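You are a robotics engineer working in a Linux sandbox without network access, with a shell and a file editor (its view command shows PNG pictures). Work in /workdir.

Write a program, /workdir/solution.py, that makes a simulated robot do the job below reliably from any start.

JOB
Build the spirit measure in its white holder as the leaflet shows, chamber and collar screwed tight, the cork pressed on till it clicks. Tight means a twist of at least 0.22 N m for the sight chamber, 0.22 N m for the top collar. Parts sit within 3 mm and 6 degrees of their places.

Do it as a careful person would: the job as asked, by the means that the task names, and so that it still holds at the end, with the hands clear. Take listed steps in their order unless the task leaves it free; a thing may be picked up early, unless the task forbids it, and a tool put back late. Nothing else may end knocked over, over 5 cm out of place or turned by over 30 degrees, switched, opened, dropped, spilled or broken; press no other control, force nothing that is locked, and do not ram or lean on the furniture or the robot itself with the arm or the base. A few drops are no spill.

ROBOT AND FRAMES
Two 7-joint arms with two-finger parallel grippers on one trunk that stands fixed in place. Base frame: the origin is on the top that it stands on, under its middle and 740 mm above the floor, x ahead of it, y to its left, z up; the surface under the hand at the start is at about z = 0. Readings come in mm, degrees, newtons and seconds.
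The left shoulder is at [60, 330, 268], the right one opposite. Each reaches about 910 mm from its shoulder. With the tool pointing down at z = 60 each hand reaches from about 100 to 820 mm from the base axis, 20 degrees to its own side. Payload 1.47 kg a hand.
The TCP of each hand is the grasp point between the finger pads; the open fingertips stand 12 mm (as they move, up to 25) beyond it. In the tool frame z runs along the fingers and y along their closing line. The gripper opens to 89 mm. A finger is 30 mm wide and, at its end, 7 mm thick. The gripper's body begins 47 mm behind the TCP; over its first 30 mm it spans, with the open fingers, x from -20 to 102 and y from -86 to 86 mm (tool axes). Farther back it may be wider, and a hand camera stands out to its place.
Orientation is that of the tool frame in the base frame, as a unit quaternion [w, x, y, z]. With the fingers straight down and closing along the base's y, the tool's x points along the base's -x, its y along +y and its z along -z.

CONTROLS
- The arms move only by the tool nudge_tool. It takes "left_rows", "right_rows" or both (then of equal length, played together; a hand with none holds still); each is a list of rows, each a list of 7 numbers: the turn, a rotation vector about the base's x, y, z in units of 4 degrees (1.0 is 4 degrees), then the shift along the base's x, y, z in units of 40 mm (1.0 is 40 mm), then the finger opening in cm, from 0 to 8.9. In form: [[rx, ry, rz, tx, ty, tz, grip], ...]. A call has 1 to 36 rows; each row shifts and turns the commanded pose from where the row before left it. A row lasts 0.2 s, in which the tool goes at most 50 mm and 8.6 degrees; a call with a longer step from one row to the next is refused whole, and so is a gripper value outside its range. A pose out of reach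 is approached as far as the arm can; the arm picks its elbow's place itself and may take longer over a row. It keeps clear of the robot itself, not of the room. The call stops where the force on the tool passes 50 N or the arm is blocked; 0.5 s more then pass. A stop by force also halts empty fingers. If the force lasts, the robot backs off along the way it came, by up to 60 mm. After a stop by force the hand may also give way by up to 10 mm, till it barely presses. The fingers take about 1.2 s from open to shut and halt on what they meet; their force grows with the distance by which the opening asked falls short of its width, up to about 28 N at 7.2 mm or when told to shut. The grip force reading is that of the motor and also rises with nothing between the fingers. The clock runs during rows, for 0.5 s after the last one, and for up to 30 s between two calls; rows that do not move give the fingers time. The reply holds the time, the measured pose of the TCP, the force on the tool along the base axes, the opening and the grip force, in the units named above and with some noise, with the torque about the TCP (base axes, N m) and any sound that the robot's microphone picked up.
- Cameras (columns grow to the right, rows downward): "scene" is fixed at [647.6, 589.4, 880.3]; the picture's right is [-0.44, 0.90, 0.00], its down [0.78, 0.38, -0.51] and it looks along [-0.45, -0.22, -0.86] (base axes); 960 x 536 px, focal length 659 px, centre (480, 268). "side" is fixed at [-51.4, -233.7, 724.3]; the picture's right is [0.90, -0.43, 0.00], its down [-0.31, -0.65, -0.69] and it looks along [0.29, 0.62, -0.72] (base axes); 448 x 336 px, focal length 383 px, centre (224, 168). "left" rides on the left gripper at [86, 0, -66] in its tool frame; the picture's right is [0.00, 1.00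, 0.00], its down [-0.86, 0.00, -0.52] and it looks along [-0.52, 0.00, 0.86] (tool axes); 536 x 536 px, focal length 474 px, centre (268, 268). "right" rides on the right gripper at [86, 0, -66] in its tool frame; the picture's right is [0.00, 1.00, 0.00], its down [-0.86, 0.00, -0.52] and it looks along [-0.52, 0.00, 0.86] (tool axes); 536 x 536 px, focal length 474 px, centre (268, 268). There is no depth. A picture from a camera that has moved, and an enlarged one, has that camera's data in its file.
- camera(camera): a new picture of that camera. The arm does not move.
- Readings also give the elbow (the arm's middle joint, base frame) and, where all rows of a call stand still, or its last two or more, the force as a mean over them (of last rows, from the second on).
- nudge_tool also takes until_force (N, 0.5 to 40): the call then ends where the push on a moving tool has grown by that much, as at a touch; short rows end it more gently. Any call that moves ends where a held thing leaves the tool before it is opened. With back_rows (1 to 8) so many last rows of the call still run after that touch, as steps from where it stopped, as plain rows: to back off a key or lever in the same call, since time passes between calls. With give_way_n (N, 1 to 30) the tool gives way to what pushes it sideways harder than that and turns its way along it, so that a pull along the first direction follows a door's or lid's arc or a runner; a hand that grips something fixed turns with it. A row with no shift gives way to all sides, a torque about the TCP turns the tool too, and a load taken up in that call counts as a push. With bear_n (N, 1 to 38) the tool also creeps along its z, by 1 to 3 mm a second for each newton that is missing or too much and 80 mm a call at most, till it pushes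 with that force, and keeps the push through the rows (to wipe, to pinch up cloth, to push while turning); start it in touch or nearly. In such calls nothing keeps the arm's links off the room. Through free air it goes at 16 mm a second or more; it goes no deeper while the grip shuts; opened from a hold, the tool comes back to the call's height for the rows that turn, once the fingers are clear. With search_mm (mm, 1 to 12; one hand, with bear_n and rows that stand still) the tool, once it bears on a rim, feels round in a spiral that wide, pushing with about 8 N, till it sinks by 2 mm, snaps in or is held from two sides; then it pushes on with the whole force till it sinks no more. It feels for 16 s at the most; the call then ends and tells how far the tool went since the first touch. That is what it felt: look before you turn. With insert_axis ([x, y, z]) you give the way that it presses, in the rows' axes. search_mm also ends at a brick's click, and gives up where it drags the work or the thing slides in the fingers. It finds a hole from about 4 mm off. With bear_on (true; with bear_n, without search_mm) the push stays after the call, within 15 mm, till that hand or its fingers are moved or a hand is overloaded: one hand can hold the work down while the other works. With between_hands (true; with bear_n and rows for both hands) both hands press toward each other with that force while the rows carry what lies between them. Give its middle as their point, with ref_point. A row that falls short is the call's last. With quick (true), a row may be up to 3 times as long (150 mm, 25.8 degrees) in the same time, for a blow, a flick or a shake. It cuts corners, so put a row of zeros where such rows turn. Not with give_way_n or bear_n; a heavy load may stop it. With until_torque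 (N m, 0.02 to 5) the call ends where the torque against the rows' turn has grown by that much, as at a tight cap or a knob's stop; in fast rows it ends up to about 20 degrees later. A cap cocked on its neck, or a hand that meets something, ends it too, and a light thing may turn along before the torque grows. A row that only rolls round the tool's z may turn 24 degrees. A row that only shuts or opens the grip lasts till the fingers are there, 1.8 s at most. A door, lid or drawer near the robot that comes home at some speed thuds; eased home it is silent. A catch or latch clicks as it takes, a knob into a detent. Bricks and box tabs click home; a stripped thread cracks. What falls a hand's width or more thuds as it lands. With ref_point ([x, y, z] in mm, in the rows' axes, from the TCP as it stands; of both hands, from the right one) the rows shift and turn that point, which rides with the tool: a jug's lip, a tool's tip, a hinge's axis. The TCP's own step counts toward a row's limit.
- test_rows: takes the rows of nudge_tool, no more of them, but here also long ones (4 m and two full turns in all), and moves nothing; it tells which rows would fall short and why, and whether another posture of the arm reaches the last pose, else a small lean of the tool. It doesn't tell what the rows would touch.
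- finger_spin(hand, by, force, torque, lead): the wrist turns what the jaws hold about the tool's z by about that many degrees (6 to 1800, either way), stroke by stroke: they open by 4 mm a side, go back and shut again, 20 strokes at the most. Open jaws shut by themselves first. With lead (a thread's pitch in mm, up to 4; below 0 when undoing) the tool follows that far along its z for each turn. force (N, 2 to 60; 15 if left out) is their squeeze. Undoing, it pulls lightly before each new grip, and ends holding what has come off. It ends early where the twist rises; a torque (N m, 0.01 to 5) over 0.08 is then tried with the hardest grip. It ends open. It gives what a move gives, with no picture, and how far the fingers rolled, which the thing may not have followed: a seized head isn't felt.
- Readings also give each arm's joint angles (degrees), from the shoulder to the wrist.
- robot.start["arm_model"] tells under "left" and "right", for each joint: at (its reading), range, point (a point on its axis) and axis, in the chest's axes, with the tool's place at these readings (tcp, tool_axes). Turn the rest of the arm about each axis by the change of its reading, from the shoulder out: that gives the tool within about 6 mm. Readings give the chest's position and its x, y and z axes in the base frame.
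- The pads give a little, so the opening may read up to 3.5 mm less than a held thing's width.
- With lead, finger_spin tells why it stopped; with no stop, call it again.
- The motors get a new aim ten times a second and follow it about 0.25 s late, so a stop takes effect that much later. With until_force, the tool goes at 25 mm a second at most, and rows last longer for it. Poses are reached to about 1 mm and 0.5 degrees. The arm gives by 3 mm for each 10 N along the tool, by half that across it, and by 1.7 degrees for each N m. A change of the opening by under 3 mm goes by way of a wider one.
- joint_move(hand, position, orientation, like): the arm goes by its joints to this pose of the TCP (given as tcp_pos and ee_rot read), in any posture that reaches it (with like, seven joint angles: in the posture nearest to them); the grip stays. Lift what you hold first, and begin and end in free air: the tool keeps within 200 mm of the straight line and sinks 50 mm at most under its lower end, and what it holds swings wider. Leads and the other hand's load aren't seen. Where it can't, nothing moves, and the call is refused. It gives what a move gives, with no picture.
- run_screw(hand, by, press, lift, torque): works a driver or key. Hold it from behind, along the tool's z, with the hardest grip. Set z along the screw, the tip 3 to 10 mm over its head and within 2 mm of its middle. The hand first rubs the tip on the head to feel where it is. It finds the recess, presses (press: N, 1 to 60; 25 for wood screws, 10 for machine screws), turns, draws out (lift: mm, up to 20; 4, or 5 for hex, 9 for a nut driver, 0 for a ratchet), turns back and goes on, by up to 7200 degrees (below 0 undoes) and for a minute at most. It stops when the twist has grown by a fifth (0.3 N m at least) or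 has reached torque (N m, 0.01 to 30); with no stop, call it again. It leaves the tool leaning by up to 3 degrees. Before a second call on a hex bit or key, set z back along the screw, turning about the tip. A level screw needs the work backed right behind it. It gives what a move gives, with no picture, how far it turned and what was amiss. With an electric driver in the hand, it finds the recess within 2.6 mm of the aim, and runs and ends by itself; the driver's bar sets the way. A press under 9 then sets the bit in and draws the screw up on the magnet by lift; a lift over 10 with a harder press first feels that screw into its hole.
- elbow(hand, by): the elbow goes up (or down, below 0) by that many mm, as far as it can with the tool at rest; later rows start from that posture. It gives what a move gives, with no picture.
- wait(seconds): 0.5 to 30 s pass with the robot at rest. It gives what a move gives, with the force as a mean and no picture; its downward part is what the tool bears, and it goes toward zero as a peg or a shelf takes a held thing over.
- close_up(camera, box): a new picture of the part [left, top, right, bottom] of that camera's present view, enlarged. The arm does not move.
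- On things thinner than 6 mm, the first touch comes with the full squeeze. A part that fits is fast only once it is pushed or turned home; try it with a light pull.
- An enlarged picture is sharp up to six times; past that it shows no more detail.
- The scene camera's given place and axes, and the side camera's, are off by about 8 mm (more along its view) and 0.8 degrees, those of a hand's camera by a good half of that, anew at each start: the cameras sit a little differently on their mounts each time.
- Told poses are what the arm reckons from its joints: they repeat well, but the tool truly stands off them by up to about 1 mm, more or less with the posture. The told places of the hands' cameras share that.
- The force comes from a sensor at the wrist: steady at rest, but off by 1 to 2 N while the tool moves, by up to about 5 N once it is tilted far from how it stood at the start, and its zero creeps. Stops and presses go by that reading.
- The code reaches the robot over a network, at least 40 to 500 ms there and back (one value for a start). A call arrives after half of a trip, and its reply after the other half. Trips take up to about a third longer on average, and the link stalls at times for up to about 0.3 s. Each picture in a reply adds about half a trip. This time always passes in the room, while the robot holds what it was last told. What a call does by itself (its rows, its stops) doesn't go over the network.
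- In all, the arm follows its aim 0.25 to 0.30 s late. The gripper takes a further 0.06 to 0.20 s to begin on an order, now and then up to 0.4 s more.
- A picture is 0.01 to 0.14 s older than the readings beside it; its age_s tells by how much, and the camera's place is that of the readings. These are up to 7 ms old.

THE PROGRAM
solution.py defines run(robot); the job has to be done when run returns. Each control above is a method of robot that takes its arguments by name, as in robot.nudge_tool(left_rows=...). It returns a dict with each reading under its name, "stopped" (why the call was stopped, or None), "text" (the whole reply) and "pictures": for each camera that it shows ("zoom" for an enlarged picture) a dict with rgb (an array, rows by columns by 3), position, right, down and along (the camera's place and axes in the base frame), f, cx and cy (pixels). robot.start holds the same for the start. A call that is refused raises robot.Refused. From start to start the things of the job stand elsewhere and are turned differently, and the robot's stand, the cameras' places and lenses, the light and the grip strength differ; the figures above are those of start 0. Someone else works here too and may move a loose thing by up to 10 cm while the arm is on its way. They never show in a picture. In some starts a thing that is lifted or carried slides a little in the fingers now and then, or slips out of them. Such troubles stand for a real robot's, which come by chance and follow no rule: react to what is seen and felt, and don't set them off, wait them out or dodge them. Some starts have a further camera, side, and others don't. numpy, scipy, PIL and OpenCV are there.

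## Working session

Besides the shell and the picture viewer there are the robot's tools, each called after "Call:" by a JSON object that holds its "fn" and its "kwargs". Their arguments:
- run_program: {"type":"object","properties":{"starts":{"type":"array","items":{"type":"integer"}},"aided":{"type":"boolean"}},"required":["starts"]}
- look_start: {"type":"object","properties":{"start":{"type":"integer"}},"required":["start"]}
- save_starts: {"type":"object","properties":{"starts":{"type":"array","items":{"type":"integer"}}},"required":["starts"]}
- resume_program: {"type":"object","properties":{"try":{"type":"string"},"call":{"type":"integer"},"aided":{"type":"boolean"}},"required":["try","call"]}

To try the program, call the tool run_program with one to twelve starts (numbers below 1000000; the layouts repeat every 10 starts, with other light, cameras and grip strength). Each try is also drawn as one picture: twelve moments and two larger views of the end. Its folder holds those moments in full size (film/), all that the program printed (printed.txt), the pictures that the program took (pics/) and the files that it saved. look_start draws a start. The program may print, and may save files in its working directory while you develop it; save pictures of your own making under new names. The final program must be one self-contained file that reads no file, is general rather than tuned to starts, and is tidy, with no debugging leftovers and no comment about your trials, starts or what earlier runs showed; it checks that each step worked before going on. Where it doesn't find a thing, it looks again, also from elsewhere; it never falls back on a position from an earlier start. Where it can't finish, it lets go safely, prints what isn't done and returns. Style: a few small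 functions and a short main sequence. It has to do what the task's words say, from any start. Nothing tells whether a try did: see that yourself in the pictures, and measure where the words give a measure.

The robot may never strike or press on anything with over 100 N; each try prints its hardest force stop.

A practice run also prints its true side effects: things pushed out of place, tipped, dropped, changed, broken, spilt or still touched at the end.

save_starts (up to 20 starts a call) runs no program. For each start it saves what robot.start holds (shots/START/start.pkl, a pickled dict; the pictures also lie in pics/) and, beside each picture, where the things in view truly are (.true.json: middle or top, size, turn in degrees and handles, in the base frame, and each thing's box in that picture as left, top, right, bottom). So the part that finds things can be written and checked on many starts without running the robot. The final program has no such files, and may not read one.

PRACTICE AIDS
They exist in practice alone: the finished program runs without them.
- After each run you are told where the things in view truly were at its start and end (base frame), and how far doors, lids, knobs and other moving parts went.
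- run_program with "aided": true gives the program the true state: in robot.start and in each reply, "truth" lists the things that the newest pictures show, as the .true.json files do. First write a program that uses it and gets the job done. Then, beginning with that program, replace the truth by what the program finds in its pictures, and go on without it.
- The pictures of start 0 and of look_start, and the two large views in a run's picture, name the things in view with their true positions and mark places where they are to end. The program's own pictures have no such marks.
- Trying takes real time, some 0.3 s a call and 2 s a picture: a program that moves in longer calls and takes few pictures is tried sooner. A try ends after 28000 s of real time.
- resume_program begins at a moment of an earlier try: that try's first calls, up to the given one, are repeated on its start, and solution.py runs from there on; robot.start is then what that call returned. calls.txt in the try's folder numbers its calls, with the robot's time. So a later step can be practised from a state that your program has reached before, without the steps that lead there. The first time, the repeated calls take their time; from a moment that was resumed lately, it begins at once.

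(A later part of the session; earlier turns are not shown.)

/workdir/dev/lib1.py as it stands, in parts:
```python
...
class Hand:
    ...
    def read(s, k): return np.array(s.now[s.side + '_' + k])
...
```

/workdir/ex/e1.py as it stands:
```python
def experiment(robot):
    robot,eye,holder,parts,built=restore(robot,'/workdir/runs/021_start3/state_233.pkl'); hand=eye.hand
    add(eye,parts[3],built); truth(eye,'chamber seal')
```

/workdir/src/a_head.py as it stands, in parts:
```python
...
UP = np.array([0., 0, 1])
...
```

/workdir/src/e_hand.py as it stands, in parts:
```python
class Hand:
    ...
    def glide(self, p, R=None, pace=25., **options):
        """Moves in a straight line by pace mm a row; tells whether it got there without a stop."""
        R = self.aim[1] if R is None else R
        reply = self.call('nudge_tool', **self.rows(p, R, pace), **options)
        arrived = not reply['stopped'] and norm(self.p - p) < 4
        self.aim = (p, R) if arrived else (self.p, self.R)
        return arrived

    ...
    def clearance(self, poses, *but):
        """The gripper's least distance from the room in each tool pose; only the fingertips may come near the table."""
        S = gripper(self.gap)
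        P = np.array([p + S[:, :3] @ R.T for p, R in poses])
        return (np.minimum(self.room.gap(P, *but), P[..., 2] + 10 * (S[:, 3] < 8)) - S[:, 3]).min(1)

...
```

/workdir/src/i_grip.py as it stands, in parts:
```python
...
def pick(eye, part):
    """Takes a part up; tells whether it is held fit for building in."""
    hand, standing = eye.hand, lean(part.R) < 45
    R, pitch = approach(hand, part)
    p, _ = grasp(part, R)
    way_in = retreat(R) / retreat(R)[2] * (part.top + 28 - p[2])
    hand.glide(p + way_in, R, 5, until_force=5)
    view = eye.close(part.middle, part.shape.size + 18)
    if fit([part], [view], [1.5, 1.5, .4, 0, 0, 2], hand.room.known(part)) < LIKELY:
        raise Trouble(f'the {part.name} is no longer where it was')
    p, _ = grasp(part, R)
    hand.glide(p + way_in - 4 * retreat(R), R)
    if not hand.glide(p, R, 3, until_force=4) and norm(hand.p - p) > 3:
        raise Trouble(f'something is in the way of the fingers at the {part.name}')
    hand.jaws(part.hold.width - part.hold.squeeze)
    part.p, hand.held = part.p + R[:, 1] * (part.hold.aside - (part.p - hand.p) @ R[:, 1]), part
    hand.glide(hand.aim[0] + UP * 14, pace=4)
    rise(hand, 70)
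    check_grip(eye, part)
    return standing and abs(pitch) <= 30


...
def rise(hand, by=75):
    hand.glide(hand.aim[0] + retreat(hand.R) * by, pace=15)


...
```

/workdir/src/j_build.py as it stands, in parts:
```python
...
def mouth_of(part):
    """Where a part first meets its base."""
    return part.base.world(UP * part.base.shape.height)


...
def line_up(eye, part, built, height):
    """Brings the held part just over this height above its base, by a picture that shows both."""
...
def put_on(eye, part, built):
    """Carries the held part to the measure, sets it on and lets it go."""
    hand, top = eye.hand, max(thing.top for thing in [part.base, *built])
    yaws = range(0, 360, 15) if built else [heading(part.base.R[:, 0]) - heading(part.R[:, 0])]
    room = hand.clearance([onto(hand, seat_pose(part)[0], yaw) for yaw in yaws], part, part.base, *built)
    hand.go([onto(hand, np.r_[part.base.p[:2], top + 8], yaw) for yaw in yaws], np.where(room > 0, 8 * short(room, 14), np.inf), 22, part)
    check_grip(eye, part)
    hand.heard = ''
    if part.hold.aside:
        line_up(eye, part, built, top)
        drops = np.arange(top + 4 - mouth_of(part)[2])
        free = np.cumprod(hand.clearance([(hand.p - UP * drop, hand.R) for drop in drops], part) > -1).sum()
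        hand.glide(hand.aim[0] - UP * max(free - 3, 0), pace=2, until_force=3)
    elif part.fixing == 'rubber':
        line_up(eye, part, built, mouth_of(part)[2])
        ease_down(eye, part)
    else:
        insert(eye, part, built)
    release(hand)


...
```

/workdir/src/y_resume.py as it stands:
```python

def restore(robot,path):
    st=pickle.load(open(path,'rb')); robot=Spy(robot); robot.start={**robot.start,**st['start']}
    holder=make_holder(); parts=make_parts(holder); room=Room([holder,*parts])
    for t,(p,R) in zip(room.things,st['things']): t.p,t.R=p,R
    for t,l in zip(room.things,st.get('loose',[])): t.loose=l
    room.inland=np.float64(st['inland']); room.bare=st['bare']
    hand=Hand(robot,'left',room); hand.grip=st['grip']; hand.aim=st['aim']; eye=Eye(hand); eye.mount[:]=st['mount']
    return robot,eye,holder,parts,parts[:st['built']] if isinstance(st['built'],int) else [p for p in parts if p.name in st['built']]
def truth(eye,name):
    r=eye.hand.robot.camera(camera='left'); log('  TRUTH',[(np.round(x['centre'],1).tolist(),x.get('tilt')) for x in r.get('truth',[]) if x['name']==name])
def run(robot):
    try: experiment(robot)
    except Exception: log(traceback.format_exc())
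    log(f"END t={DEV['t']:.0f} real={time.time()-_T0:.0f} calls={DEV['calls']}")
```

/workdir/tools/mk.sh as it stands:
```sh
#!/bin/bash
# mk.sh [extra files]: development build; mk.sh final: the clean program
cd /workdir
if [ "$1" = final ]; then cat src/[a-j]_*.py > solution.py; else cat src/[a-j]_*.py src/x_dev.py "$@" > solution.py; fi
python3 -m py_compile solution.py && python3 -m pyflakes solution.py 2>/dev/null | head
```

```bash
cd /workdir && cut -c1-190 runs/028_start3/log.txt | head -70
```

```text
ADD lower seal call 0 t=0 real=1
PICK lower seal call 0 t=0 real=1
    #1 458s nudge  p=[187.9   7.2 146.3] lean=0 yaw=-120 gap=9.7 g=0.0 F=[ 0.  -0.1  0.1]    
    #2 461s joint  p=[383.5 168.8 131. ] lean=10 yaw=-142 gap=9.7 g=0.1 F=[0.4 0.  0.4] q=[ 28  -5  -1 138   1  57  63]   
    #3 464s joint  p=[419.4 432.7 111.3] lean=20 yaw=-165 gap=9.7 g=0.0 F=[ 0.5  0.2 -0.2] q=[ -8   7  -8 127   1  66  -2]   
    #5 468s nudge 5 p=[406.1 428.3  33.6] lean=20 yaw=-165 gap=9.7 g=0.1 F=[0.6 0.3 0.2]    
  FIT pick lower seal v1 m=0.78 p=[412.2 411.7  -0.3] d=[-0.4 -0.4 -0.3] lean=0.0 yaw=-166 ERR=[-0.8 -0.3 -0.3] tilt=0
    #7 470s nudge  p=[405.2 428.1  30.4] lean=20 yaw=-165 gap=9.7 g=0.1 F=[0.6 0.2 0.4]    
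    #8 472s nudge 4 p=[405.3 428.   29.9] lean=20 yaw=-165 gap=9.7 g=0.0 F=[0.5 0.3 0.9]  stopped in row 1 (left hand): the force on the tool changed by as much as was asked; the c  
    #9 474s nudge  p=[405.4 428.   30.1] lean=20 yaw=-165 gap=4.4 g=23.0 F=[ 0.5 -0.2  1.1]    
    #10 475s nudge  p=[405.  427.8  44. ] lean=20 yaw=-165 gap=4.4 g=23.4 F=[0.2 0.3 0.4]    
    #11 477s nudge  p=[417.3 430.8 112.9] lean=20 yaw=-165 gap=4.4 g=23.1 F=[0.4 0.3 0.3]    
  FIT check_grip lower seal v2 m=0.74 p=[423.1 414.8  82.3] d=[-0. -0. -0.] lean=0.6 yaw=-165 ERR=[-1.  -1.2 -0.7] tilt=0
PUT_ON lower seal call 12 t=477 real=26
    #13 481s joint  p=[315.7 212.7 167.7] lean=21 yaw=150 gap=4.4 g=23.1 F=[0.4 0.  0.1] q=[ 26 -15   0 141  -2  74  -3]   
  FIT check_grip lower seal v3 m=0.73 p=[308.3 198.2 137. ] d=[ 0. -0.  0.] lean=0.3 yaw=150 ERR=[-0.7  0.2  0. ] tilt=0
    #16 484s nudge 4 p=[312.4 215.3 146.5] lean=21 yaw=150 gap=4.4 g=23.0 F=[0.7 0.2 0.4]    
  FIT check_grip lower seal v4 m=0.79 p=[304.9 200.2 115.8] d=[-0. -0. -0.] lean=0.3 yaw=150 ERR=[-1.1  0.2 -0.2] tilt=0
  FIT sight_base valve body v5 m=0.65 p=[304.6 200.3   5.9] d=[ 0. -0. -0.] lean=0.1 yaw=1 ERR=[-0.1 -0.5 -0.1] tilt=0
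    #18 486s nudge 4 p=[312.7 215.3 142.7] lean=21 yaw=150 gap=4.4 g=23.2 F=[0.8 0.2 0.5]    
    #19 490s nudge 3 p=[312.8 215.3 124.8] lean=21 yaw=150 gap=4.4 g=23.2 F=[ 0.6 -0.1  0.9]  stopped in row 11 (left hand): the force on the tool changed by as much as was asked; the   
    #20 492s nudge  p=[312.9 215.3 125.2] lean=21 yaw=150 gap=9.9 g=0.1 F=[0.8 0.3 1.8]    
    #21 494s nudge  p=[323.7 208.8 198.6] lean=21 yaw=150 gap=9.9 g=0.1 F=[0.3 0.5 0.1]    
  FIT measure[0.32,0.34] lower seal v6 m=0.34 p=[305.7 200.7  46.8] d=[1.2 0.4 0.8] lean=6.4 yaw=150 ERR=[ -1.6  -2.1 -13.2] tilt=34
    #23 498s joint  p=[289.7 191.6 153.9] lean=0 yaw=30 gap=9.9 g=0.1 F=[0.2 0.2 0.4] q=[  32  -36   -1  162   -1   55 -118]   
    #25 502s joint  p=[304.9 199.8 153.5] lean=0 yaw=120 gap=9.9 g=0.0 F=[0.1 0.  0. ] q=[ 28 -34   0 160   0  54 -32]   
    #26 505s joint  p=[319.5 209.  154.8] lean=0 yaw=-150 gap=9.9 g=0.0 F=[0.6 0.5 0.1] q=[ 24 -32   1 159   1  53  54]   
Traceback (most recent call last):
  File "solution.py", line 1285, in run
    try: experiment(robot)
         ~~~~~~~~~~^^^^^^^
  File "solution.py", line 1290, in experiment
    add(eye,parts[3],built); truth(eye,'chamber seal')
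    ~~~^^^^^^^^^^^^^^^^^^^^
  File "solution.py", line 1253, in g
    try: r=f(*a,**k)
           ~^^^^^^^^
  File "solution.py", line 1125, in add
    measure(eye, part)
    ~~~~~~~^^^^^^^^^^^
  File "solution.py", line 1008, in measure
    if not seen_on_measure(eye, part, look_round(eye, part, (200, 200))):
           ~~~~~~~~~~~~~~~^^^^^^^^^^^^^^^^^^^^^^^^^^^^^^^^^^^^^^^^^^^^^^
  File "solution.py", line 999, in seen_on_measure
    return best_fit(part, perches(part), views, others, freedom(part, 2, 4, 8)) > LIKELY and sits(part, 15, 45, 60)
                          ~~~~~~~^^^^^^
  File "solution.py", line 993, in perches
    return [(p, R), (p + 9 * UP, R), *askew * (part.shape.height < 12)]
                                      ~~~~~~^~~~~~~~~~~~~~~~~~~~~~~~~~
TypeError: can't multiply sequence by non-int of type 'numpy.bool'

END t=505 real=62 calls=27
```

```bash
cd /workdir && cat > tools/sub.py <<'E'
def sub(p,a,b):
    p='/workdir/src/'+p; s=open(p).read(); assert s.count(a)==1,(p,a,s.count(a)); open(p,'w').write(s.replace(a,b))
E
python3 - <<'E'
exec(open('/workdir/tools/sub.py').read())
J='j_build.py'
sub(J,"return [(p, R), (p + 9 * UP, R), *askew * (part.shape.height < 12)]","return [(p, R), (p + 9 * UP, R)] + (askew if part.shape.height < 12 else [])")
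sub(J,"""        line_up(eye, part, built, top)
        drops = np.arange(top + 4 - mouth_of(part)[2])
        free = np.cumprod(hand.clearance([(hand.p - UP * drop, hand.R) for drop in drops], part) > -1).sum()
        hand.glide(hand.aim[0] - UP * max(free - 3, 0), pace=2, until_force=3)
""","""        line_up(eye, part, built, top - 3)
""")
E
tools/mk.sh src/y_resume.py ex/e1.py
```

```text
(no output)
```

Call:
{"fn": "resume_program", "kwargs": {"try": "021_start3", "call": 233, "aided": true}}

```text
start 3: the program ran to its end; ended at 549 s after 53 calls; force stops 0; side effects: none; picture: runs/029_start3/film.png
truly, at the start (base frame, mm): valve body middle [371.0, 240.0, 30.0], turned -103.0 degrees; valve spring middle [232.0, 281.0, 13.0], turned 61.0 degrees; plunger middle [366.0, 477.0, 25.0], turned 156.0 degrees; chamber seal middle [222.0, 433.0, 21.0], turned 1.0 degrees; chamber seal middle [224.0, 353.0, 21.0], turned 1.0 degrees; size ring middle [159.0, 109.0, 6.0], turned -174.0 degrees; sight chamber middle [176.0, -11.0, 34.0], turned -133.0 degrees; top collar middle [37.0, 179.0, 27.0], turned -21.0 degrees; bottle cork middle [223.0, 229.0, 13.0], turned -46.0 degrees; measure leaflet middle [578.0, 154.0, 133.0], turned -96.0 degrees; divider middle [380.0, 545.0, 34.0], turned 180.0 degrees; divider rest middle [380.0, 545.0, 10.0], turned 180.0 degrees; straw cup middle [513.0, 550.0, 35.0], turned 0.0 degrees; drying board middle [263.0, 393.0, 16.0], turned -89.0 degrees; shaker mat middle [255.0, -165.0, 3.0], turned -90.0 degrees; green polishing cloth middle [649.0, 617.0, 14.0], its own corners [[731.0, 545.0, 5.0], [714.0, 698.0, 2.0], [568.0, 692.0, 1.0], [579.0, 538.0, 1.0]], 37% lying open
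truly, at the end (base frame, mm): valve body middle [311.0, 201.0, 36.0], turned -90.0 degrees; valve spring middle [306.0, 201.0, 65.0], turned 44.0 degrees; plunger middle [307.0, 201.0, 83.0], turned 109.0 degrees; chamber seal middle [305.0, 201.0, 49.0], turned -85.0 degrees; chamber seal middle [223.0, 353.0, 21.0], turned 1.0 degrees; size ring middle [159.0, 109.0, 6.0], turned -174.0 degrees; sight chamber middle [176.0, -11.0, 34.0], turned -133.0 degrees; top collar middle [37.0, 179.0, 27.0], turned -21.0 degrees; bottle cork middle [223.0, 229.0, 13.0], turned -46.0 degrees; drying board middle [263.0, 393.0, 16.0], turned -89.0 degrees; measure leaflet middle [578.0, 154.0, 133.0], turned -96.0 degrees; grip block middle [335.0, -580.0, 61.0], turned -90.0 degrees; divider middle [380.0, 545.0, 34.0], turned 180.0 degrees; divider rest middle [380.0, 545.0, 10.0], turned 180.0 degrees; neck seal middle [335.0, -502.0, 9.0], turned 0.0 degrees; shaker mat middle [255.0, -165.0, 3.0], turned -90.0 degrees
```

```bash
cd /workdir && cut -c1-170 runs/029_start3/log.txt | sed -n '17,90p'
```

```text
    #16 484s nudge 4 p=[312.1 215.4 143.1] lean=20 yaw=150 gap=4.8 g=23.2 F=[0.5 0.  0.3]    
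  FIT check_grip lower seal v4 m=0.78 p=[304.6 199.9 112.9] d=[-0. -0. -0.] lean=0.3 yaw=150 ERR=[-1.4 -0.1 -1.1] tilt=0
  FIT sight_base valve body v5 m=0.66 p=[304.6 200.1   5.8] d=[ 0.1 -0.2 -0.1] lean=0.1 yaw=1 ERR=[-0.1 -0.8 -0.2] tilt=0
    #18 486s nudge 4 p=[312.5 215.2 139.3] lean=20 yaw=150 gap=4.8 g=23.2 F=[0.6 0.1 0.1]    
    #19 488s nudge  p=[312.5 215.2 139.3] lean=20 yaw=150 gap=9.9 g=0.1 F=[0.4 0.2 0.1]    
    #20 490s nudge  p=[324.1 208.2 213.6] lean=20 yaw=150 gap=9.9 g=0.0 F=[ 0.9  0.6 -0.3]    
  FIT measure[0.32,0.26] lower seal v6 m=0.26 p=[303.5 201.2  44.5] d=[-1.   1.1 -1.5] lean=2.5 yaw=150 ERR=[ -4.5  -1.7 -15.5] tilt=37
    #22 495s joint  p=[289.5 191.2 154.5] lean=0 yaw=30 gap=9.9 g=0.1 F=[0.4 0.  0.1] q=[  32  -37   -1  162    0   55 -118]   
    #24 498s joint  p=[304.8 199.9 154.1] lean=0 yaw=120 gap=9.9 g=0.1 F=[0.5 0.4 0.6] q=[ 28 -34   0 160   0  54 -32]   
    #25 501s joint  p=[320.2 208.6 154.5] lean=0 yaw=-150 gap=9.9 g=0.1 F=[0.4 0.4 0.4] q=[ 25 -32   0 159   0  53  55]   
  FIT seen_on_measure[0.32,0.33,0.35,0.55,0.27,0.25,0.25,0.24,0.7] lower seal v7 m=0.70 p=[306.5 201.6  60.8] d=[ 2.   1.5 14.8] lean=36.8 yaw=61 ERR=[-0.1 -0.2  0.2] til
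PICK lower seal call 26 t=501 real=48
    #27 507s nudge  p=[320.1 208.6 154.4] lean=0 yaw=-150 gap=53.9 g=0.1 F=[0.2 0.3 0.5]    
    #28 508s joint  p=[330.6 221.1 161.5] lean=37 yaw=-140 gap=53.9 g=0.2 F=[0.6 0.5 0.5] q=[ 17  -8 -14 140  23  78  33]   
    #30 512s nudge 5 p=[315.7 209.  105. ] lean=37 yaw=-140 gap=53.9 g=0.0 F=[0.6 0.5 0.5]    
  FIT pick lower seal v9 m=0.73 p=[306.  201.2  60.1] d=[-0.5 -0.4 -0.7] lean=36.8 yaw=61 ERR=[-0.6 -0.7 -0.5] tilt=37
    #32 514s nudge  p=[314.1 207.6 100.3] lean=37 yaw=-140 gap=53.9 g=0.0 F=[0.4 0.5 0.5]    
    #33 517s nudge 4 p=[309.  203.7  79.3] lean=37 yaw=-140 gap=53.9 g=0.0 F=[0.8 0.5 0.3]    
    #34 519s nudge  p=[309.  203.9  79.4] lean=37 yaw=-140 gap=38.7 g=0.9 F=[1.3 0.4 0.4]    
    #35 520s nudge  p=[308.4 203.9  93.8] lean=37 yaw=-140 gap=38.7 g=1.8 F=[0.6 0.6 0.9]    
    #36 522s nudge  p=[326.  217.7 160.1] lean=37 yaw=-140 gap=38.5 g=0.2 F=[0.4 0.3 0.2]    
  FIT check_grip lower seal v10 m=0.78 p=[322.2 215.1 137.1] d=[-0. -0. -0.] lean=38.3 yaw=-140 ERR=[-0.4 -0.7  0.5] tilt=39
  SLID lower seal [ 1.8 -0.5  3.2] 1.6
PUT_ON lower seal call 37 t=522 real=71
    #38 525s joint  p=[294.4 198.9 159. ] lean=2 yaw=-170 gap=38.1 g=0.3 F=[ 0.3  0.3 -0.1] q=[ 28 -38   2 162   0  55  39]   
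  FIT check_grip lower seal v11 m=0.73 p=[305.  200.7 138.7] d=[0. 0. 0.] lean=0.5 yaw=-170 ERR=[ 0.  -0.3 -0.3] tilt=1
    #41 531s nudge 4 p=[294.9 198.4  93.9] lean=1 yaw=-170 gap=38.7 g=1.5 F=[0.3 0.3 0.2]    
  FIT check_grip lower seal v12 m=0.64 p=[304.9 200.3  73.6] d=[-0. -0. -0.] lean=0.1 yaw=-170 ERR=[-0.1 -0.7 -0.4] tilt=1
  FIT sight_base valve body v13 m=0.62 p=[304.2 200.3   5.8] d=[-0.4  0.2 -0.2] lean=0.1 yaw=1 ERR=[-0.4 -0.6 -0.1] tilt=0
    #43 533s nudge 4 p=[294.2 198.9  90.1] lean=1 yaw=-170 gap=38.7 g=1.4 F=[ 0.6 -0.2  0.3]    
    #44 536s nudge  p=[294.8 198.8  83.4] lean=1 yaw=-170 gap=38.7 g=1.3 F=[0.9 0.3 0.2]    
  FIT check_grip lower seal v14 m=0.57 p=[305.1 200.6  63.2] d=[-0.  0. -0.] lean=0.5 yaw=-170 ERR=[ 0.1 -0.4  0.2] tilt=1
    #46 538s nudge  p=[294.6 198.8  81.3] lean=2 yaw=-170 gap=38.7 g=1.8 F=[0.8 0.1 0.1]    
  FIT check_grip lower seal v15 m=0.56 p=[304.5 200.8  60.8] d=[-0. -0. -0.] lean=0.2 yaw=-170 ERR=[-0.5 -0.2 -0.2] tilt=1
    #48 542s nudge  p=[294.1 198.9  73. ] lean=1 yaw=-170 gap=38.7 g=1.3 F=[0.6 0.2 0.3]    
  FIT check_grip lower seal v16 m=0.48 p=[304.3 201.   52.9] d=[0. 0. 0.] lean=0.3 yaw=-170 ERR=[-0.7  0.  -0.1] tilt=1
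  FIT check_grip lower seal v17 m=0.48 p=[304.3 201.   52.9] d=[0. 0. 0.] lean=0.3 yaw=-170 ERR=[-0.7  0.  -0.1] tilt=1
    #50 545s nudge  p=[294.2 198.9  73.1] lean=2 yaw=-170 gap=54.3 g=0.2 F=[0.5 0.4 0.5]    
    #51 547s nudge  p=[293.2 198.5 148.2] lean=2 yaw=-170 gap=54.3 g=0.0 F=[0.9 0.6 0. ]    
  FIT measure[0.68,0.68] lower seal v18 m=0.68 p=[304.5 200.8  45.7] d=[ 0.3  0.5 -0.3] lean=0.9 yaw=-170 ERR=[-0.5 -0.3 -0.3] tilt=0
  TRUTH [([305.0, 201.0, 49.0], 0), ([223.0, 353.0, 21.0], 0)]
END t=547 real=107 calls=53
```

```bash
cd /workdir && python3 - <<'E'
exec(open('/workdir/tools/sub.py').read())
sub('i_grip.py',"""    hand.glide(hand.aim[0] + UP * 14, pace=4)
    rise(hand, 70)
""","""    hand.glide(hand.aim[0] + UP * (14 if part.floor < 30 else 60), pace=4)
    rise(hand, 70 if part.floor < 45 else 20)
""")
E
tools/mk.sh
```

```text
(no output)
```

Call:
{"fn": "run_program", "kwargs": {"starts": [3,4,5,6,7,8,9], "aided": true}}

```text
start 3: the program did not end by itself; ended at 956 s after 477 calls; force stops 0; side effects: none; picture: runs/030_start3/film.png
truly, at the start (base frame, mm): valve body middle [371.0, 240.0, 30.0], turned -103.0 degrees; valve spring middle [232.0, 281.0, 13.0], turned 61.0 degrees; plunger middle [366.0, 477.0, 25.0], turned 156.0 degrees; chamber seal middle [222.0, 433.0, 21.0], turned 1.0 degrees; chamber seal middle [224.0, 353.0, 21.0], turned 1.0 degrees; size ring middle [159.0, 109.0, 6.0], turned -174.0 degrees; sight chamber middle [176.0, -11.0, 34.0], turned -133.0 degrees; top collar middle [37.0, 179.0, 27.0], turned -21.0 degrees; bottle cork middle [223.0, 229.0, 13.0], turned -46.0 degrees; measure leaflet middle [578.0, 154.0, 133.0], turned -96.0 degrees; divider middle [380.0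, 545.0, 34.0], turned 180.0 degrees; divider rest middle [380.0, 545.0, 10.0], turned 180.0 degrees; straw cup middle [513.0, 550.0, 35.0], turned 0.0 degrees; drying board middle [263.0, 393.0, 16.0], turned -89.0 degrees; shaker mat middle [255.0, -165.0, 3.0], turned -90.0 degrees; green polishing cloth middle [649.0, 617.0, 14.0], its own corners [[731.0, 545.0, 5.0], [714.0, 698.0, 2.0], [568.0, 692.0, 1.0], [579.0, 538.0, 1.0]], 37% lying open
truly, at the end (base frame, mm): valve body middle [311.0, 201.0, 36.0], turned -90.0 degrees; valve spring middle [418.0, 374.0, 13.0], turned 44.0 degrees; plunger middle [260.0, 52.0, 25.0], turned 82.0 degrees; chamber seal middle [305.0, 200.0, 49.0], turned -60.0 degrees; chamber seal middle [224.0, 353.0, 21.0], turned 1.0 degrees; size ring middle [159.0, 109.0, 6.0], turned -174.0 degrees; sight chamber middle [176.0, -11.0, 34.0], turned -133.0 degrees; top collar middle [37.0, 179.0, 27.0], turned -21.0 degrees; bottle cork middle [223.0, 229.0, 13.0], turned -46.0 degrees; measure leaflet middle [578.0, 154.0, 133.0], turned -96.0 degrees; drying board middle [263.0, 393.0, 16.0], turned -89.0 degrees; grip block middle [335.0, -580.0, 61.0], turned -90.0 degrees; neck seal middle [335.0, -502.0, 9.0], turned 0.0 degrees; small shaker middle [250.0, -353.0, 68.0], turned -90.0 degrees; mixing ball middle [335.0, -658.0, 26.0], turned 0.0 degrees; shaker tray middle [285.0, -580.0, 7.0], turned -90.0 degrees
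Setback: the sight chamber was not found
Setback: the spring is not seen in the fingers
Setback: the spring is not in the fingers
Setback: the arm cannot get there
Setback: the arm cannot get there

start 4: the program ran to its end; ended at 1155 s after 609 calls; force stops 0; side effects: none; picture: runs/030_start4/film.png
truly, at the start (base frame, mm): valve body middle [94.0, 223.0, 30.0], turned 82.0 degrees; valve spring middle [225.0, 561.0, 13.0], turned -162.0 degrees; plunger middle [364.0, 549.0, 25.0], turned -43.0 degrees; chamber seal middle [306.0, 497.0, 21.0], turned 8.0 degrees; chamber seal middle [318.0, 418.0, 21.0], turned 8.0 degrees; size ring middle [425.0, 280.0, 6.0], turned 66.0 degrees; sight chamber middle [368.0, 191.0, 34.0], turned 141.0 degrees; top collar middle [249.0, 122.0, 27.0], turned 150.0 degrees; bottle cork middle [208.0, 301.0, 13.0], turned -6.0 degrees; linen organiser middle [152.0, 810.0, 18.0], turned -180.0 degrees; shaker mat middle [255.0, -65.0, 3.0], turned -90.0 degrees; divider middle [380.0, 645.0, 34.0], turned 180.0 degrees; divider rest middle [380.0, 645.0, 10.0], turned 180.0 degrees; measure leaflet middle [593.0, 321.0, 133.0], turned -91.0 degrees
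truly, at the end (base frame, mm): valve body middle [311.0, 300.0, 36.0], turned -90.0 degrees; valve spring middle [305.0, 300.0, 65.0], turned 137.0 degrees; plunger middle [305.0, 301.0, 83.0], turned 123.0 degrees; chamber seal middle [306.0, 300.0, 49.0], turned -45.0 degrees; chamber seal middle [305.0, 300.0, 105.0], turned -30.0 degrees; size ring middle [306.0, 300.0, 134.0], turned 64.0 degrees; sight chamber middle [305.0, 300.0, 86.0], turned 159.0 degrees; top collar middle [305.0, 300.0, 135.0], turned -176.0 degrees; bottle cork middle [305.0, 300.0, 153.0], turned 48.0 degrees; measure leaflet middle [593.0, 321.0, 133.0], turned -91.0 degrees; grip block middle [335.0, -480.0, 61.0], turned -90.0 degrees; drying board middle [352.0, 463.0, 16.0], turned -82.0 degrees; mixing ball middle [335.0, -558.0, 26.0], turned 0.0 degrees; shaker tray middle [285.0, -480.0, 7.0], turned -90.0 degrees; neck seal middle [335.0, -402.0, 9.0], turned 0.0 degrees; small shaker middle [250.0, -253.0, 68.0], turned -90.0 degrees
Setback: the sight chamber is no longer where it was
Setback: the spring is not seen in the fingers
Setback: the arm was stopped: stopped (left hand): the arm was blocked (forearm on the robot's body); the commanded pose is now the measured one
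Setback: the arm was stopped: stopped (left hand): the arm was blocked; the commanded pose is now the measured one
Setback: the size ring is not in the fingers
t=1155 real=1346 calls=609

start 5: the program ran to its end; ended at 1071 s after 471 calls; force stops 0; side effects: none; picture: runs/030_start5/film.png
truly, at the start (base frame, mm): valve body middle [137.0, 519.0, 30.0], turned -98.0 degrees; valve spring middle [363.0, 798.0, 13.0], turned 42.0 degrees; plunger middle [356.0, 554.0, 25.0], turned -173.0 degrees; chamber seal middle [182.0, 737.0, 21.0], turned 1.0 degrees; chamber seal middle [183.0, 658.0, 21.0], turned 1.0 degrees; size ring middle [55.0, 780.0, 6.0], turned 16.0 degrees; sight chamber middle [341.0, 468.0, 34.0], turned -158.0 degrees; top collar middle [17.0, 547.0, 27.0], turned -166.0 degrees; bottle cork middle [344.0, 303.0, 13.0], turned -99.0 degrees; shaker leaflet middle [509.0, -30.0, 133.0], turned -90.0 degrees; drying board middle [222.0, 698.0, 16.0], turned -89.0 degrees; small shaker middle [200.0, -3.0, 68.0], turned -90.0 degrees; neck seal middle [285.0, -152.0, 9.0], turned 0.0 degrees; grip block middle [285.0, -230.0, 61.0], turned -90.0 degrees; shaker mat middle [205.0, 185.0, 3.0], turned -90.0 degrees; divider middle [330.0, 895.0, 34.0], turned 180.0 degrees
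truly, at the end (base frame, mm): valve body middle [261.0, 551.0, 36.0], turned -90.0 degrees; valve spring middle [254.0, 551.0, 65.0], turned 30.0 degrees; plunger middle [254.0, 550.0, 83.0], turned -157.0 degrees; chamber seal middle [255.0, 550.0, 105.0], turned -95.0 degrees; chamber seal middle [255.0, 551.0, 49.0], turned -13.0 degrees; size ring middle [255.0, 551.0, 134.0], turned -39.0 degrees; sight chamber middle [255.0, 551.0, 86.0], turned -153.0 degrees; top collar middle [255.0, 551.0, 135.0], turned 77.0 degrees; bottle cork middle [255.0, 551.0, 153.0], turned -41.0 degrees; drying board middle [222.0, 698.0, 16.0], turned -89.0 degrees; measure leaflet middle [510.0, 439.0, 133.0], turned -84.0 degrees; mixing ball middle [285.0, -308.0, 26.0], turned 0.0 degrees; divider middle [330.0, 895.0, 34.0], turned 180.0 degrees; grip block middle [285.0, -230.0, 61.0], turned -90.0 degrees
Setback: the size ring is no longer where it was
Setback: the size ring was not found
t=1070 real=1163 calls=471

start 6: the program did not end by itself; ended at 415 s after 209 calls; force stops 0; side effects: none; picture: runs/030_start6/film.png
truly, at the start (base frame, mm): valve body middle [247.0, 273.0, 30.0], turned -141.0 degrees; valve spring middle [328.0, 352.0, 19.0], turned -17.0 degrees; plunger middle [252.0, 406.0, 25.0], turned -168.0 degrees; chamber seal middle [144.0, 579.0, 21.0], turned 24.0 degrees; chamber seal middle [176.0, 506.0, 21.0], turned 24.0 degrees; size ring middle [176.0, 383.0, 6.0], turned 47.0 degrees; sight chamber middle [395.0, 276.0, 34.0], turned 160.0 degrees; top collar middle [405.0, 395.0, 27.0], turned 37.0 degrees; bottle cork middle [352.0, 169.0, 13.0], turned -128.0 degrees; shaker mat middle [255.0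, 35.0, 3.0], turned -90.0 degrees; small shaker middle [250.0, -153.0, 68.0], turned -90.0 degrees; shaker leaflet middle [559.0, -180.0, 133.0], turned -90.0 degrees; linen organiser middle [152.0, 910.0, 18.0], turned -180.0 degrees; drying board middle [197.0, 558.0, 16.0], turned -66.0 degrees; divider middle [380.0, 745.0, 34.0], turned 180.0 degrees; neck seal middle [335.0, -302.0, 9.0], turned 0.0 degrees
truly, at the end (base frame, mm): valve body middle [312.0, 401.0, 36.0], turned -90.0 degrees; valve spring middle [328.0, 352.0, 19.0], turned -17.0 degrees; plunger middle [252.0, 406.0, 25.0], turned -168.0 degrees; chamber seal middle [144.0, 579.0, 21.0], turned 24.0 degrees; chamber seal middle [176.0, 506.0, 21.0], turned 24.0 degrees; size ring middle [176.0, 383.0, 6.0], turned 47.0 degrees; sight chamber middle [395.0, 276.0, 34.0], turned 160.0 degrees; top collar middle [405.0, 395.0, 27.0], turned 37.0 degrees; bottle cork middle [352.0, 169.0, 13.0], turned -128.0 degrees; measure leaflet middle [578.0, 396.0, 133.0], turned -92.0 degrees; drying board middle [197.0, 558.0, 16.0], turned -66.0 degrees; grip block middle [335.0, -380.0, 61.0], turned -90.0 degrees; divider middle [380.0, 745.0, 34.0], turned 180.0 degrees; mixing ball middle [335.0, -458.0, 26.0], turned 0.0 degrees; divider rest middle [380.0, 745.0, 10.0], turned 180.0 degrees; straw cup middle [513.0, 750.0, 35.0], turned 0.0 degrees
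Setback: the spring is no longer where it was
Setback: the spring is no longer where it was

start 7: the program did not end by itself; ended at 488 s after 294 calls; force stops 0; side effects: none; picture: runs/030_start7/film.png
truly, at the start (base frame, mm): valve body middle [233.0, 292.0, 30.0], turned 52.0 degrees; valve spring middle [240.0, 416.0, 7.0], turned -90.0 degrees; plunger middle [141.0, 580.0, 25.0], turned -48.0 degrees; chamber seal middle [256.0, 618.0, 21.0], turned -4.0 degrees; chamber seal middle [251.0, 538.0, 21.0], turned -4.0 degrees; size ring middle [381.0, 249.0, 6.0], turned -134.0 degrees; sight chamber middle [430.0, 426.0, 34.0], turned -102.0 degrees; top collar middle [415.0, 336.0, 27.0], turned 47.0 degrees; bottle cork middle [180.0, 213.0, 13.0], turned 12.0 degrees; shaker mat middle [255.0, 35.0, 3.0], turned -90.0 degrees; small shaker middle [250.0, -153.0, 68.0], turned -90.0 degrees; shaker leaflet middle [559.0, -180.0, 133.0], turned -90.0 degrees; linen organiser middle [152.0, 910.0, 18.0], turned -180.0 degrees; drying board middle [293.0, 576.0, 16.0], turned -94.0 degrees; divider middle [380.0, 745.0, 34.0], turned 180.0 degrees
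truly, at the end (base frame, mm): valve body middle [312.0, 399.0, 36.0], turned -90.0 degrees; valve spring middle [240.0, 416.0, 7.0], turned -90.0 degrees; plunger middle [141.0, 580.0, 25.0], turned -48.0 degrees; chamber seal middle [256.0, 618.0, 21.0], turned -4.0 degrees; chamber seal middle [251.0, 538.0, 21.0], turned -4.0 degrees; size ring middle [381.0, 249.0, 6.0], turned -134.0 degrees; sight chamber middle [430.0, 426.0, 34.0], turned -102.0 degrees; top collar middle [415.0, 336.0, 27.0], turned 47.0 degrees; bottle cork middle [180.0, 213.0, 13.0], turned 12.0 degrees; drying board middle [293.0, 576.0, 16.0], turned -94.0 degrees; measure leaflet middle [599.0, 396.0, 133.0], turned -89.0 degrees; grip block middle [335.0, -380.0, 61.0], turned -90.0 degrees; divider middle [380.0, 745.0, 34.0], turned 180.0 degrees; mixing ball middle [335.0, -458.0, 26.0], turned 0.0 degrees; divider rest middle [380.0, 745.0, 10.0], turned 180.0 degrees; straw cup middle [513.0, 750.0, 35.0], turned 0.0 degrees
Setback: the spring was not found
Setback: the spring cannot be reached
Setback: the spring was not found

start 8: the program ran to its end; ended at 657 s after 370 calls; force stops 0; side effects: none; picture: runs/030_start8/film.png
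truly, at the start (base frame, mm): valve body middle [115.0, 614.0, 30.0], turned 0.0 degrees; valve spring middle [96.0, 419.0, 13.0], turned 78.0 degrees; plunger middle [141.0, 491.0, 25.0], turned -172.0 degrees; chamber seal middle [225.0, 653.0, 21.0], turned 8.0 degrees; chamber seal middle [236.0, 574.0, 21.0], turned 8.0 degrees; size ring middle [437.0, 436.0, 6.0], turned 60.0 degrees; sight chamber middle [248.0, 317.0, 34.0], turned -178.0 degrees; top collar middle [181.0, 345.0, 27.0], turned 107.0 degrees; bottle cork middle [395.0, 325.0, 13.0], turned -6.0 degrees; shaker leaflet middle [559.0, -130.0, 133.0], turned -90.0 degrees; small shaker middle [250.0, -103.0, 68.0], turned -90.0 degrees; linen organiser middle [152.0, 960.0, 18.0], turned -180.0 degrees; drying board middle [270.0, 619.0, 16.0], turned -82.0 degrees; shaker mat middle [255.0, 85.0, 3.0], turned -90.0 degrees; divider middle [380.0, 795.0, 34.0], turned 180.0 degrees; neck seal middle [335.0, -252.0, 9.0], turned 0.0 degrees
truly, at the end (base frame, mm): valve body middle [312.0, 450.0, 36.0], turned -89.0 degrees; valve spring middle [305.0, 450.0, 65.0], turned 19.0 degrees; plunger middle [306.0, 450.0, 83.0], turned 160.0 degrees; chamber seal middle [305.0, 450.0, 105.0], turned -38.0 degrees; chamber seal middle [305.0, 450.0, 49.0], turned -19.0 degrees; size ring middle [305.0, 450.0, 134.0], turned 73.0 degrees; sight chamber middle [305.0, 450.0, 86.0], turned -159.0 degrees; top collar middle [305.0, 450.0, 135.0], turned 112.0 degrees; bottle cork middle [305.0, 450.0, 153.0], turned 24.0 degrees; drying board middle [270.0, 619.0, 16.0], turned -82.0 degrees; measure leaflet middle [592.0, 353.0, 133.0], turned -89.0 degrees; grip block middle [335.0, -330.0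, 61.0], turned -90.0 degrees; mixing ball middle [335.0, -408.0, 26.0], turned 0.0 degrees; shaker tray middle [285.0, -330.0, 7.0], turned -90.0 degrees; divider middle [380.0, 795.0, 34.0], turned 180.0 degrees
Setback: the size ring is no longer where it was
t=656 real=723 calls=370

start 9: the program ran to its end; ended at 677 s after 316 calls; force stops 0; side effects: none; picture: runs/030_start9/film.png
truly, at the start (base frame, mm): valve body middle [158.0, 483.0, 30.0], turned 83.0 degrees; valve spring middle [340.0, 266.0, 13.0], turned -83.0 degrees; plunger middle [374.0, 675.0, 25.0], turned 167.0 degrees; chamber seal middle [262.0, 585.0, 21.0], turned 13.0 degrees; chamber seal middle [281.0, 507.0, 21.0], turned 13.0 degrees; size ring middle [322.0, 204.0, 6.0], turned 96.0 degrees; sight chamber middle [434.0, 415.0, 34.0], turned 73.0 degrees; top collar middle [233.0, 225.0, 27.0], turned 135.0 degrees; bottle cork middle [428.0, 323.0, 13.0], turned 81.0 degrees; shaker mat middle [255.0, 35.0, 3.0], turned -90.0 degrees; small shaker middle [250.0, -153.0, 68.0], turned -90.0 degrees; shaker leaflet middle [559.0, -180.0, 133.0], turned -90.0 degrees; linen organiser middle [152.0, 910.0, 18.0], turned -180.0 degrees; measure leaflet middle [589.0, 321.0, 133.0], turned -94.0 degrees; divider middle [380.0, 745.0, 34.0], turned 180.0 degrees
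truly, at the end (base frame, mm): valve body middle [312.0, 400.0, 36.0], turned -89.0 degrees; valve spring middle [305.0, 399.0, 65.0], turned -53.0 degrees; plunger middle [305.0, 399.0, 83.0], turned 138.0 degrees; chamber seal middle [305.0, 400.0, 105.0], turned -31.0 degrees; chamber seal middle [305.0, 400.0, 49.0], turned 1.0 degrees; size ring middle [305.0, 400.0, 134.0], turned 140.0 degrees; sight chamber middle [305.0, 400.0, 86.0], turned 61.0 degrees; top collar middle [305.0, 400.0, 135.0], turned 157.0 degrees; bottle cork middle [305.0, 400.0, 153.0], turned 96.0 degrees; drying board middle [310.0, 555.0, 16.0], turned -77.0 degrees; measure leaflet middle [589.0, 321.0, 133.0], turned -94.0 degrees; grip block middle [335.0, -380.0, 61.0], turned -90.0 degrees; mixing ball middle [335.0, -458.0, 26.0], turned 0.0 degrees; shaker tray middle [285.0, -380.0, 7.0], turned -90.0 degrees; divider middle [380.0, 745.0, 34.0], turned 180.0 degrees; neck seal middle [335.0, -302.0, 9.0], turned 0.0 degrees
t=676 real=805 calls=316
```

```bash
cd /workdir; ls runs | tail -7; for s in 3 6 7; do echo "== $s"; tail -n 12 runs/030_start$s/log.txt | cut -c1-200; done
```

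```text
030_start3
030_start4
030_start5
030_start6
030_start7
030_start8
030_start9
== 3
    #465 933s joint  p=[418.7  -1.9 380.7] lean=28 yaw=-90 gap=88.9 g=0.0 F=[ 1.   0.3 -0.6] q=[ 52  25   1  59 -19 118 137]   
    #467 936s joint  p=[233.   -4.  380.6] lean=28 yaw=-120 gap=88.9 g=0.2 F=[ 0.7  0.2 -0.4] q=[ 62  -4  13  97 -19 106 133]   
    #469 940s joint  p=[186.2  33.6 400.8] lean=18 yaw=164 gap=88.9 g=0.0 F=[ 0.7  0.4 -0.1] q=[ 64 -14   6 101  -5 109  52]   
    #470 942s joint  p=[136.7  64.1 429.5] lean=17 yaw=82 gap=88.9 g=0.1 F=[0.7 0.1 0. ] q=[ 66 -23   0 105   9 112 -29]   
    #471 945s joint  p=[ 88.5  94.4 468.6] lean=28 yaw=0 gap=88.9 g=0.1 F=[ 0.7  0.4 -0.4] q=[  70  -33   -8  109   22  115 -109]   
    #472 947s joint  p=[ 66.7  94.  381. ] lean=28 yaw=-0 gap=88.9 g=0.0 F=[0.7 0.2 0. ] q=[  69  -40   -5  128   23  103 -112]   
REVIEW spring call 473 t=947 real=962
    #474 951s joint  p=[262.8 175.4 222.5] lean=0 yaw=30 gap=88.9 g=0.0 F=[ 0.8 -0.1 -0.4] q=[  41  -45   -3  154   -2   70 -111]   
    #476 955s joint  p=[346.5 176.  222.8] lean=0 yaw=150 gap=88.9 g=0.1 F=[ 0.4  0.4 -0.3] q=[ 29 -28  -1 144   0  64  -2]   
  FIT seen_on_measure[0.38,0.39,0.34,0.37,0.35,0.35,0.41] spring v111 m=0.41 p=[310.8 204.6  40.6] d=[  6.2   4.5 -11.4] lean=25.1 yaw=-37 ERR=[-111.1 -173.2   39.4] tilt=0
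  FIT seen_on_measure[0.66,0.59,0.65,0.58,0.65,0.59,0.65,0.58,0.65] valve body v113 m=0.65 p=[304.4 200.3   5.8] d=[-0.6  0.6 -0.2] lean=0.2 yaw=0 ERR=[-0.1 -0.6 -0.2] tilt=0
  FIT seen_on_measure[0.76,0.76,0.44,0.36,0.43,0.42,0.45,0.48,0.76] lower seal v115 m=0.76 p=[304.4 199.8  46. ] d=[-0.1 -0.6  0.1] lean=0.6 yaw=0 ERR=[-0.6 -0.3 -0. ] tilt=0
== 6
    #193 386s joint  p=[466.9 544.1 380.6] lean=28 yaw=-120 gap=88.9 g=0.1 F=[ 0.2 -0.7 -0.3] q=[-33 -21  11 122 -15  58  44]   
    #195 390s joint  p=[514.6 280.3 380.9] lean=28 yaw=-180 gap=88.9 g=0.1 F=[ 0.7 -0.5  0.7] q=[  1 -25   6 127  -1  51   7]   
    #197 393s joint  p=[328.1 244.9 381. ] lean=28 yaw=-120 gap=88.9 g=0.1 F=[ 0.3 -0.6 -0.3] q=[ 11 -42  19 130 -15  88  86]   
    #199 397s joint  p=[402.4  28.  380.5] lean=28 yaw=150 gap=88.9 g=0.2 F=[ 0.9 -0.5  1. ] q=[ 38 -25   5 126  -5  51  15]   
    #201 399s joint  p=[233.1  29.9 380.5] lean=28 yaw=120 gap=88.9 g=0.0 F=[0.6 0.  0.6] q=[ 57 -48   2 141   2  59  -2]   
    #203 404s joint  p=[ 67.2  94.2 381.8] lean=28 yaw=0 gap=88.9 g=0.2 F=[ 0.3  0.4 -0.7] q=[  74  -41   -8  129   21  102 -109]   
REVIEW spring call 204 t=404 real=396
    #205 408s joint  p=[243.5 169.4 295.3] lean=14 yaw=48 gap=88.9 g=0.0 F=[ 0.   0.3 -0.3] q=[  35  -44   -5  142   10   86 -102]   
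    #206 410s joint  p=[304.6 353.1 222.2] lean=0 yaw=90 gap=88.9 g=0.1 F=[ 0.7 -0.1  0.4] q=[ -5 -47  -1 156   0  72 -95]   
    #208 414s joint  p=[347.5 425.2 222.4] lean=0 yaw=-150 gap=88.9 g=0.0 F=[0.5 0.1 0. ] q=[-16 -34  -2 148  -1  65  13]   
  FIT seen_on_measure[0.32,0.3,0.34,0.3,0.29,0.29,0.34] spring v45 m=0.34 p=[303.2 403.2  50.8] d=[-1.8  1.6 -1.6] lean=8.9 yaw=-158 ERR=[-23.3  49.9  44.6] tilt=0
  FIT seen_on_measure[0.67,0.63,0.67,0.63,0.68,0.64,0.67,0.63,0.68] valve body v47 m=0.68 p=[304.8 401.6   6.3] d=[0.2 1.2 0.3] lean=0.2 yaw=1 ERR=[-0.8  0.6  0.3] tilt=0
== 7
    #278 461s joint  p=[294.1 203.8 380.7] lean=28 yaw=-60 gap=88.8 g=0.0 F=[0.7 0.6 0. ] q=[ 17 -20  17 110  -8 113 151]   
    #280 463s joint  p=[335.4  92.7 399.4] lean=27 yaw=-77 gap=88.8 g=0.2 F=[0.4 1.1 0. ] q=[ 33   0  16  88 -12 116 150]   
    #281 465s joint  p=[324.3 -40.1 380.7] lean=28 yaw=-90 gap=88.8 g=0.1 F=[0.3 0.6 0.4] q=[ 59  20   4  66 -16 119 149]   
    #283 468s joint  p=[278.9 -23.1 381. ] lean=25 yaw=171 gap=88.8 g=0.1 F=[ 0.5  1.1 -0.1] q=[ 52  12  11  76  -6 117  50]   
    #284 470s joint  p=[229.   -6.4 381. ] lean=25 yaw=67 gap=88.8 g=0.1 F=[0.6 0.6 0.2] q=[ 43   3  17  87   5 114 -49]   
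    #285 473s joint  p=[178.2   7.5 381.5] lean=28 yaw=-30 gap=88.8 g=0.0 F=[0.8 0.7 0. ] q=[  42   -6   16   98   15  113 -150]   
    #287 475s joint  p=[ 94.1  70.9 395.2] lean=25 yaw=-13 gap=88.8 g=0.0 F=[0.7 0.5 0.1] q=[  53  -28    8  116   21  111 -130]   
    #288 477s joint  p=[ 27.3 136.1 381.3] lean=28 yaw=0 gap=88.8 g=0.0 F=[0.6 0.9 0.4] q=[  63  -51    0  134   26  108 -110]   
REVIEW spring call 289 t=477 real=515
    #290 480s joint  p=[219.6 175.5 294.7] lean=14 yaw=49 gap=88.8 g=0.0 F=[ 0.2 -0.1  0.3] q=[  30  -49   -1  145   13   90 -102]   
    #291 482s joint  p=[305.6 350.9 221.7] lean=0 yaw=90 gap=88.8 g=0.0 F=[0.4 0.  0.2] q=[ -4 -47  -1 156   0  71 -94]   
    #293 487s joint  p=[348.4 423.1 222.6] lean=0 yaw=-150 gap=88.8 g=0.0 F=[0.2 0.  0.5] q=[-16 -33  -2 148  -1  66  13]   
```

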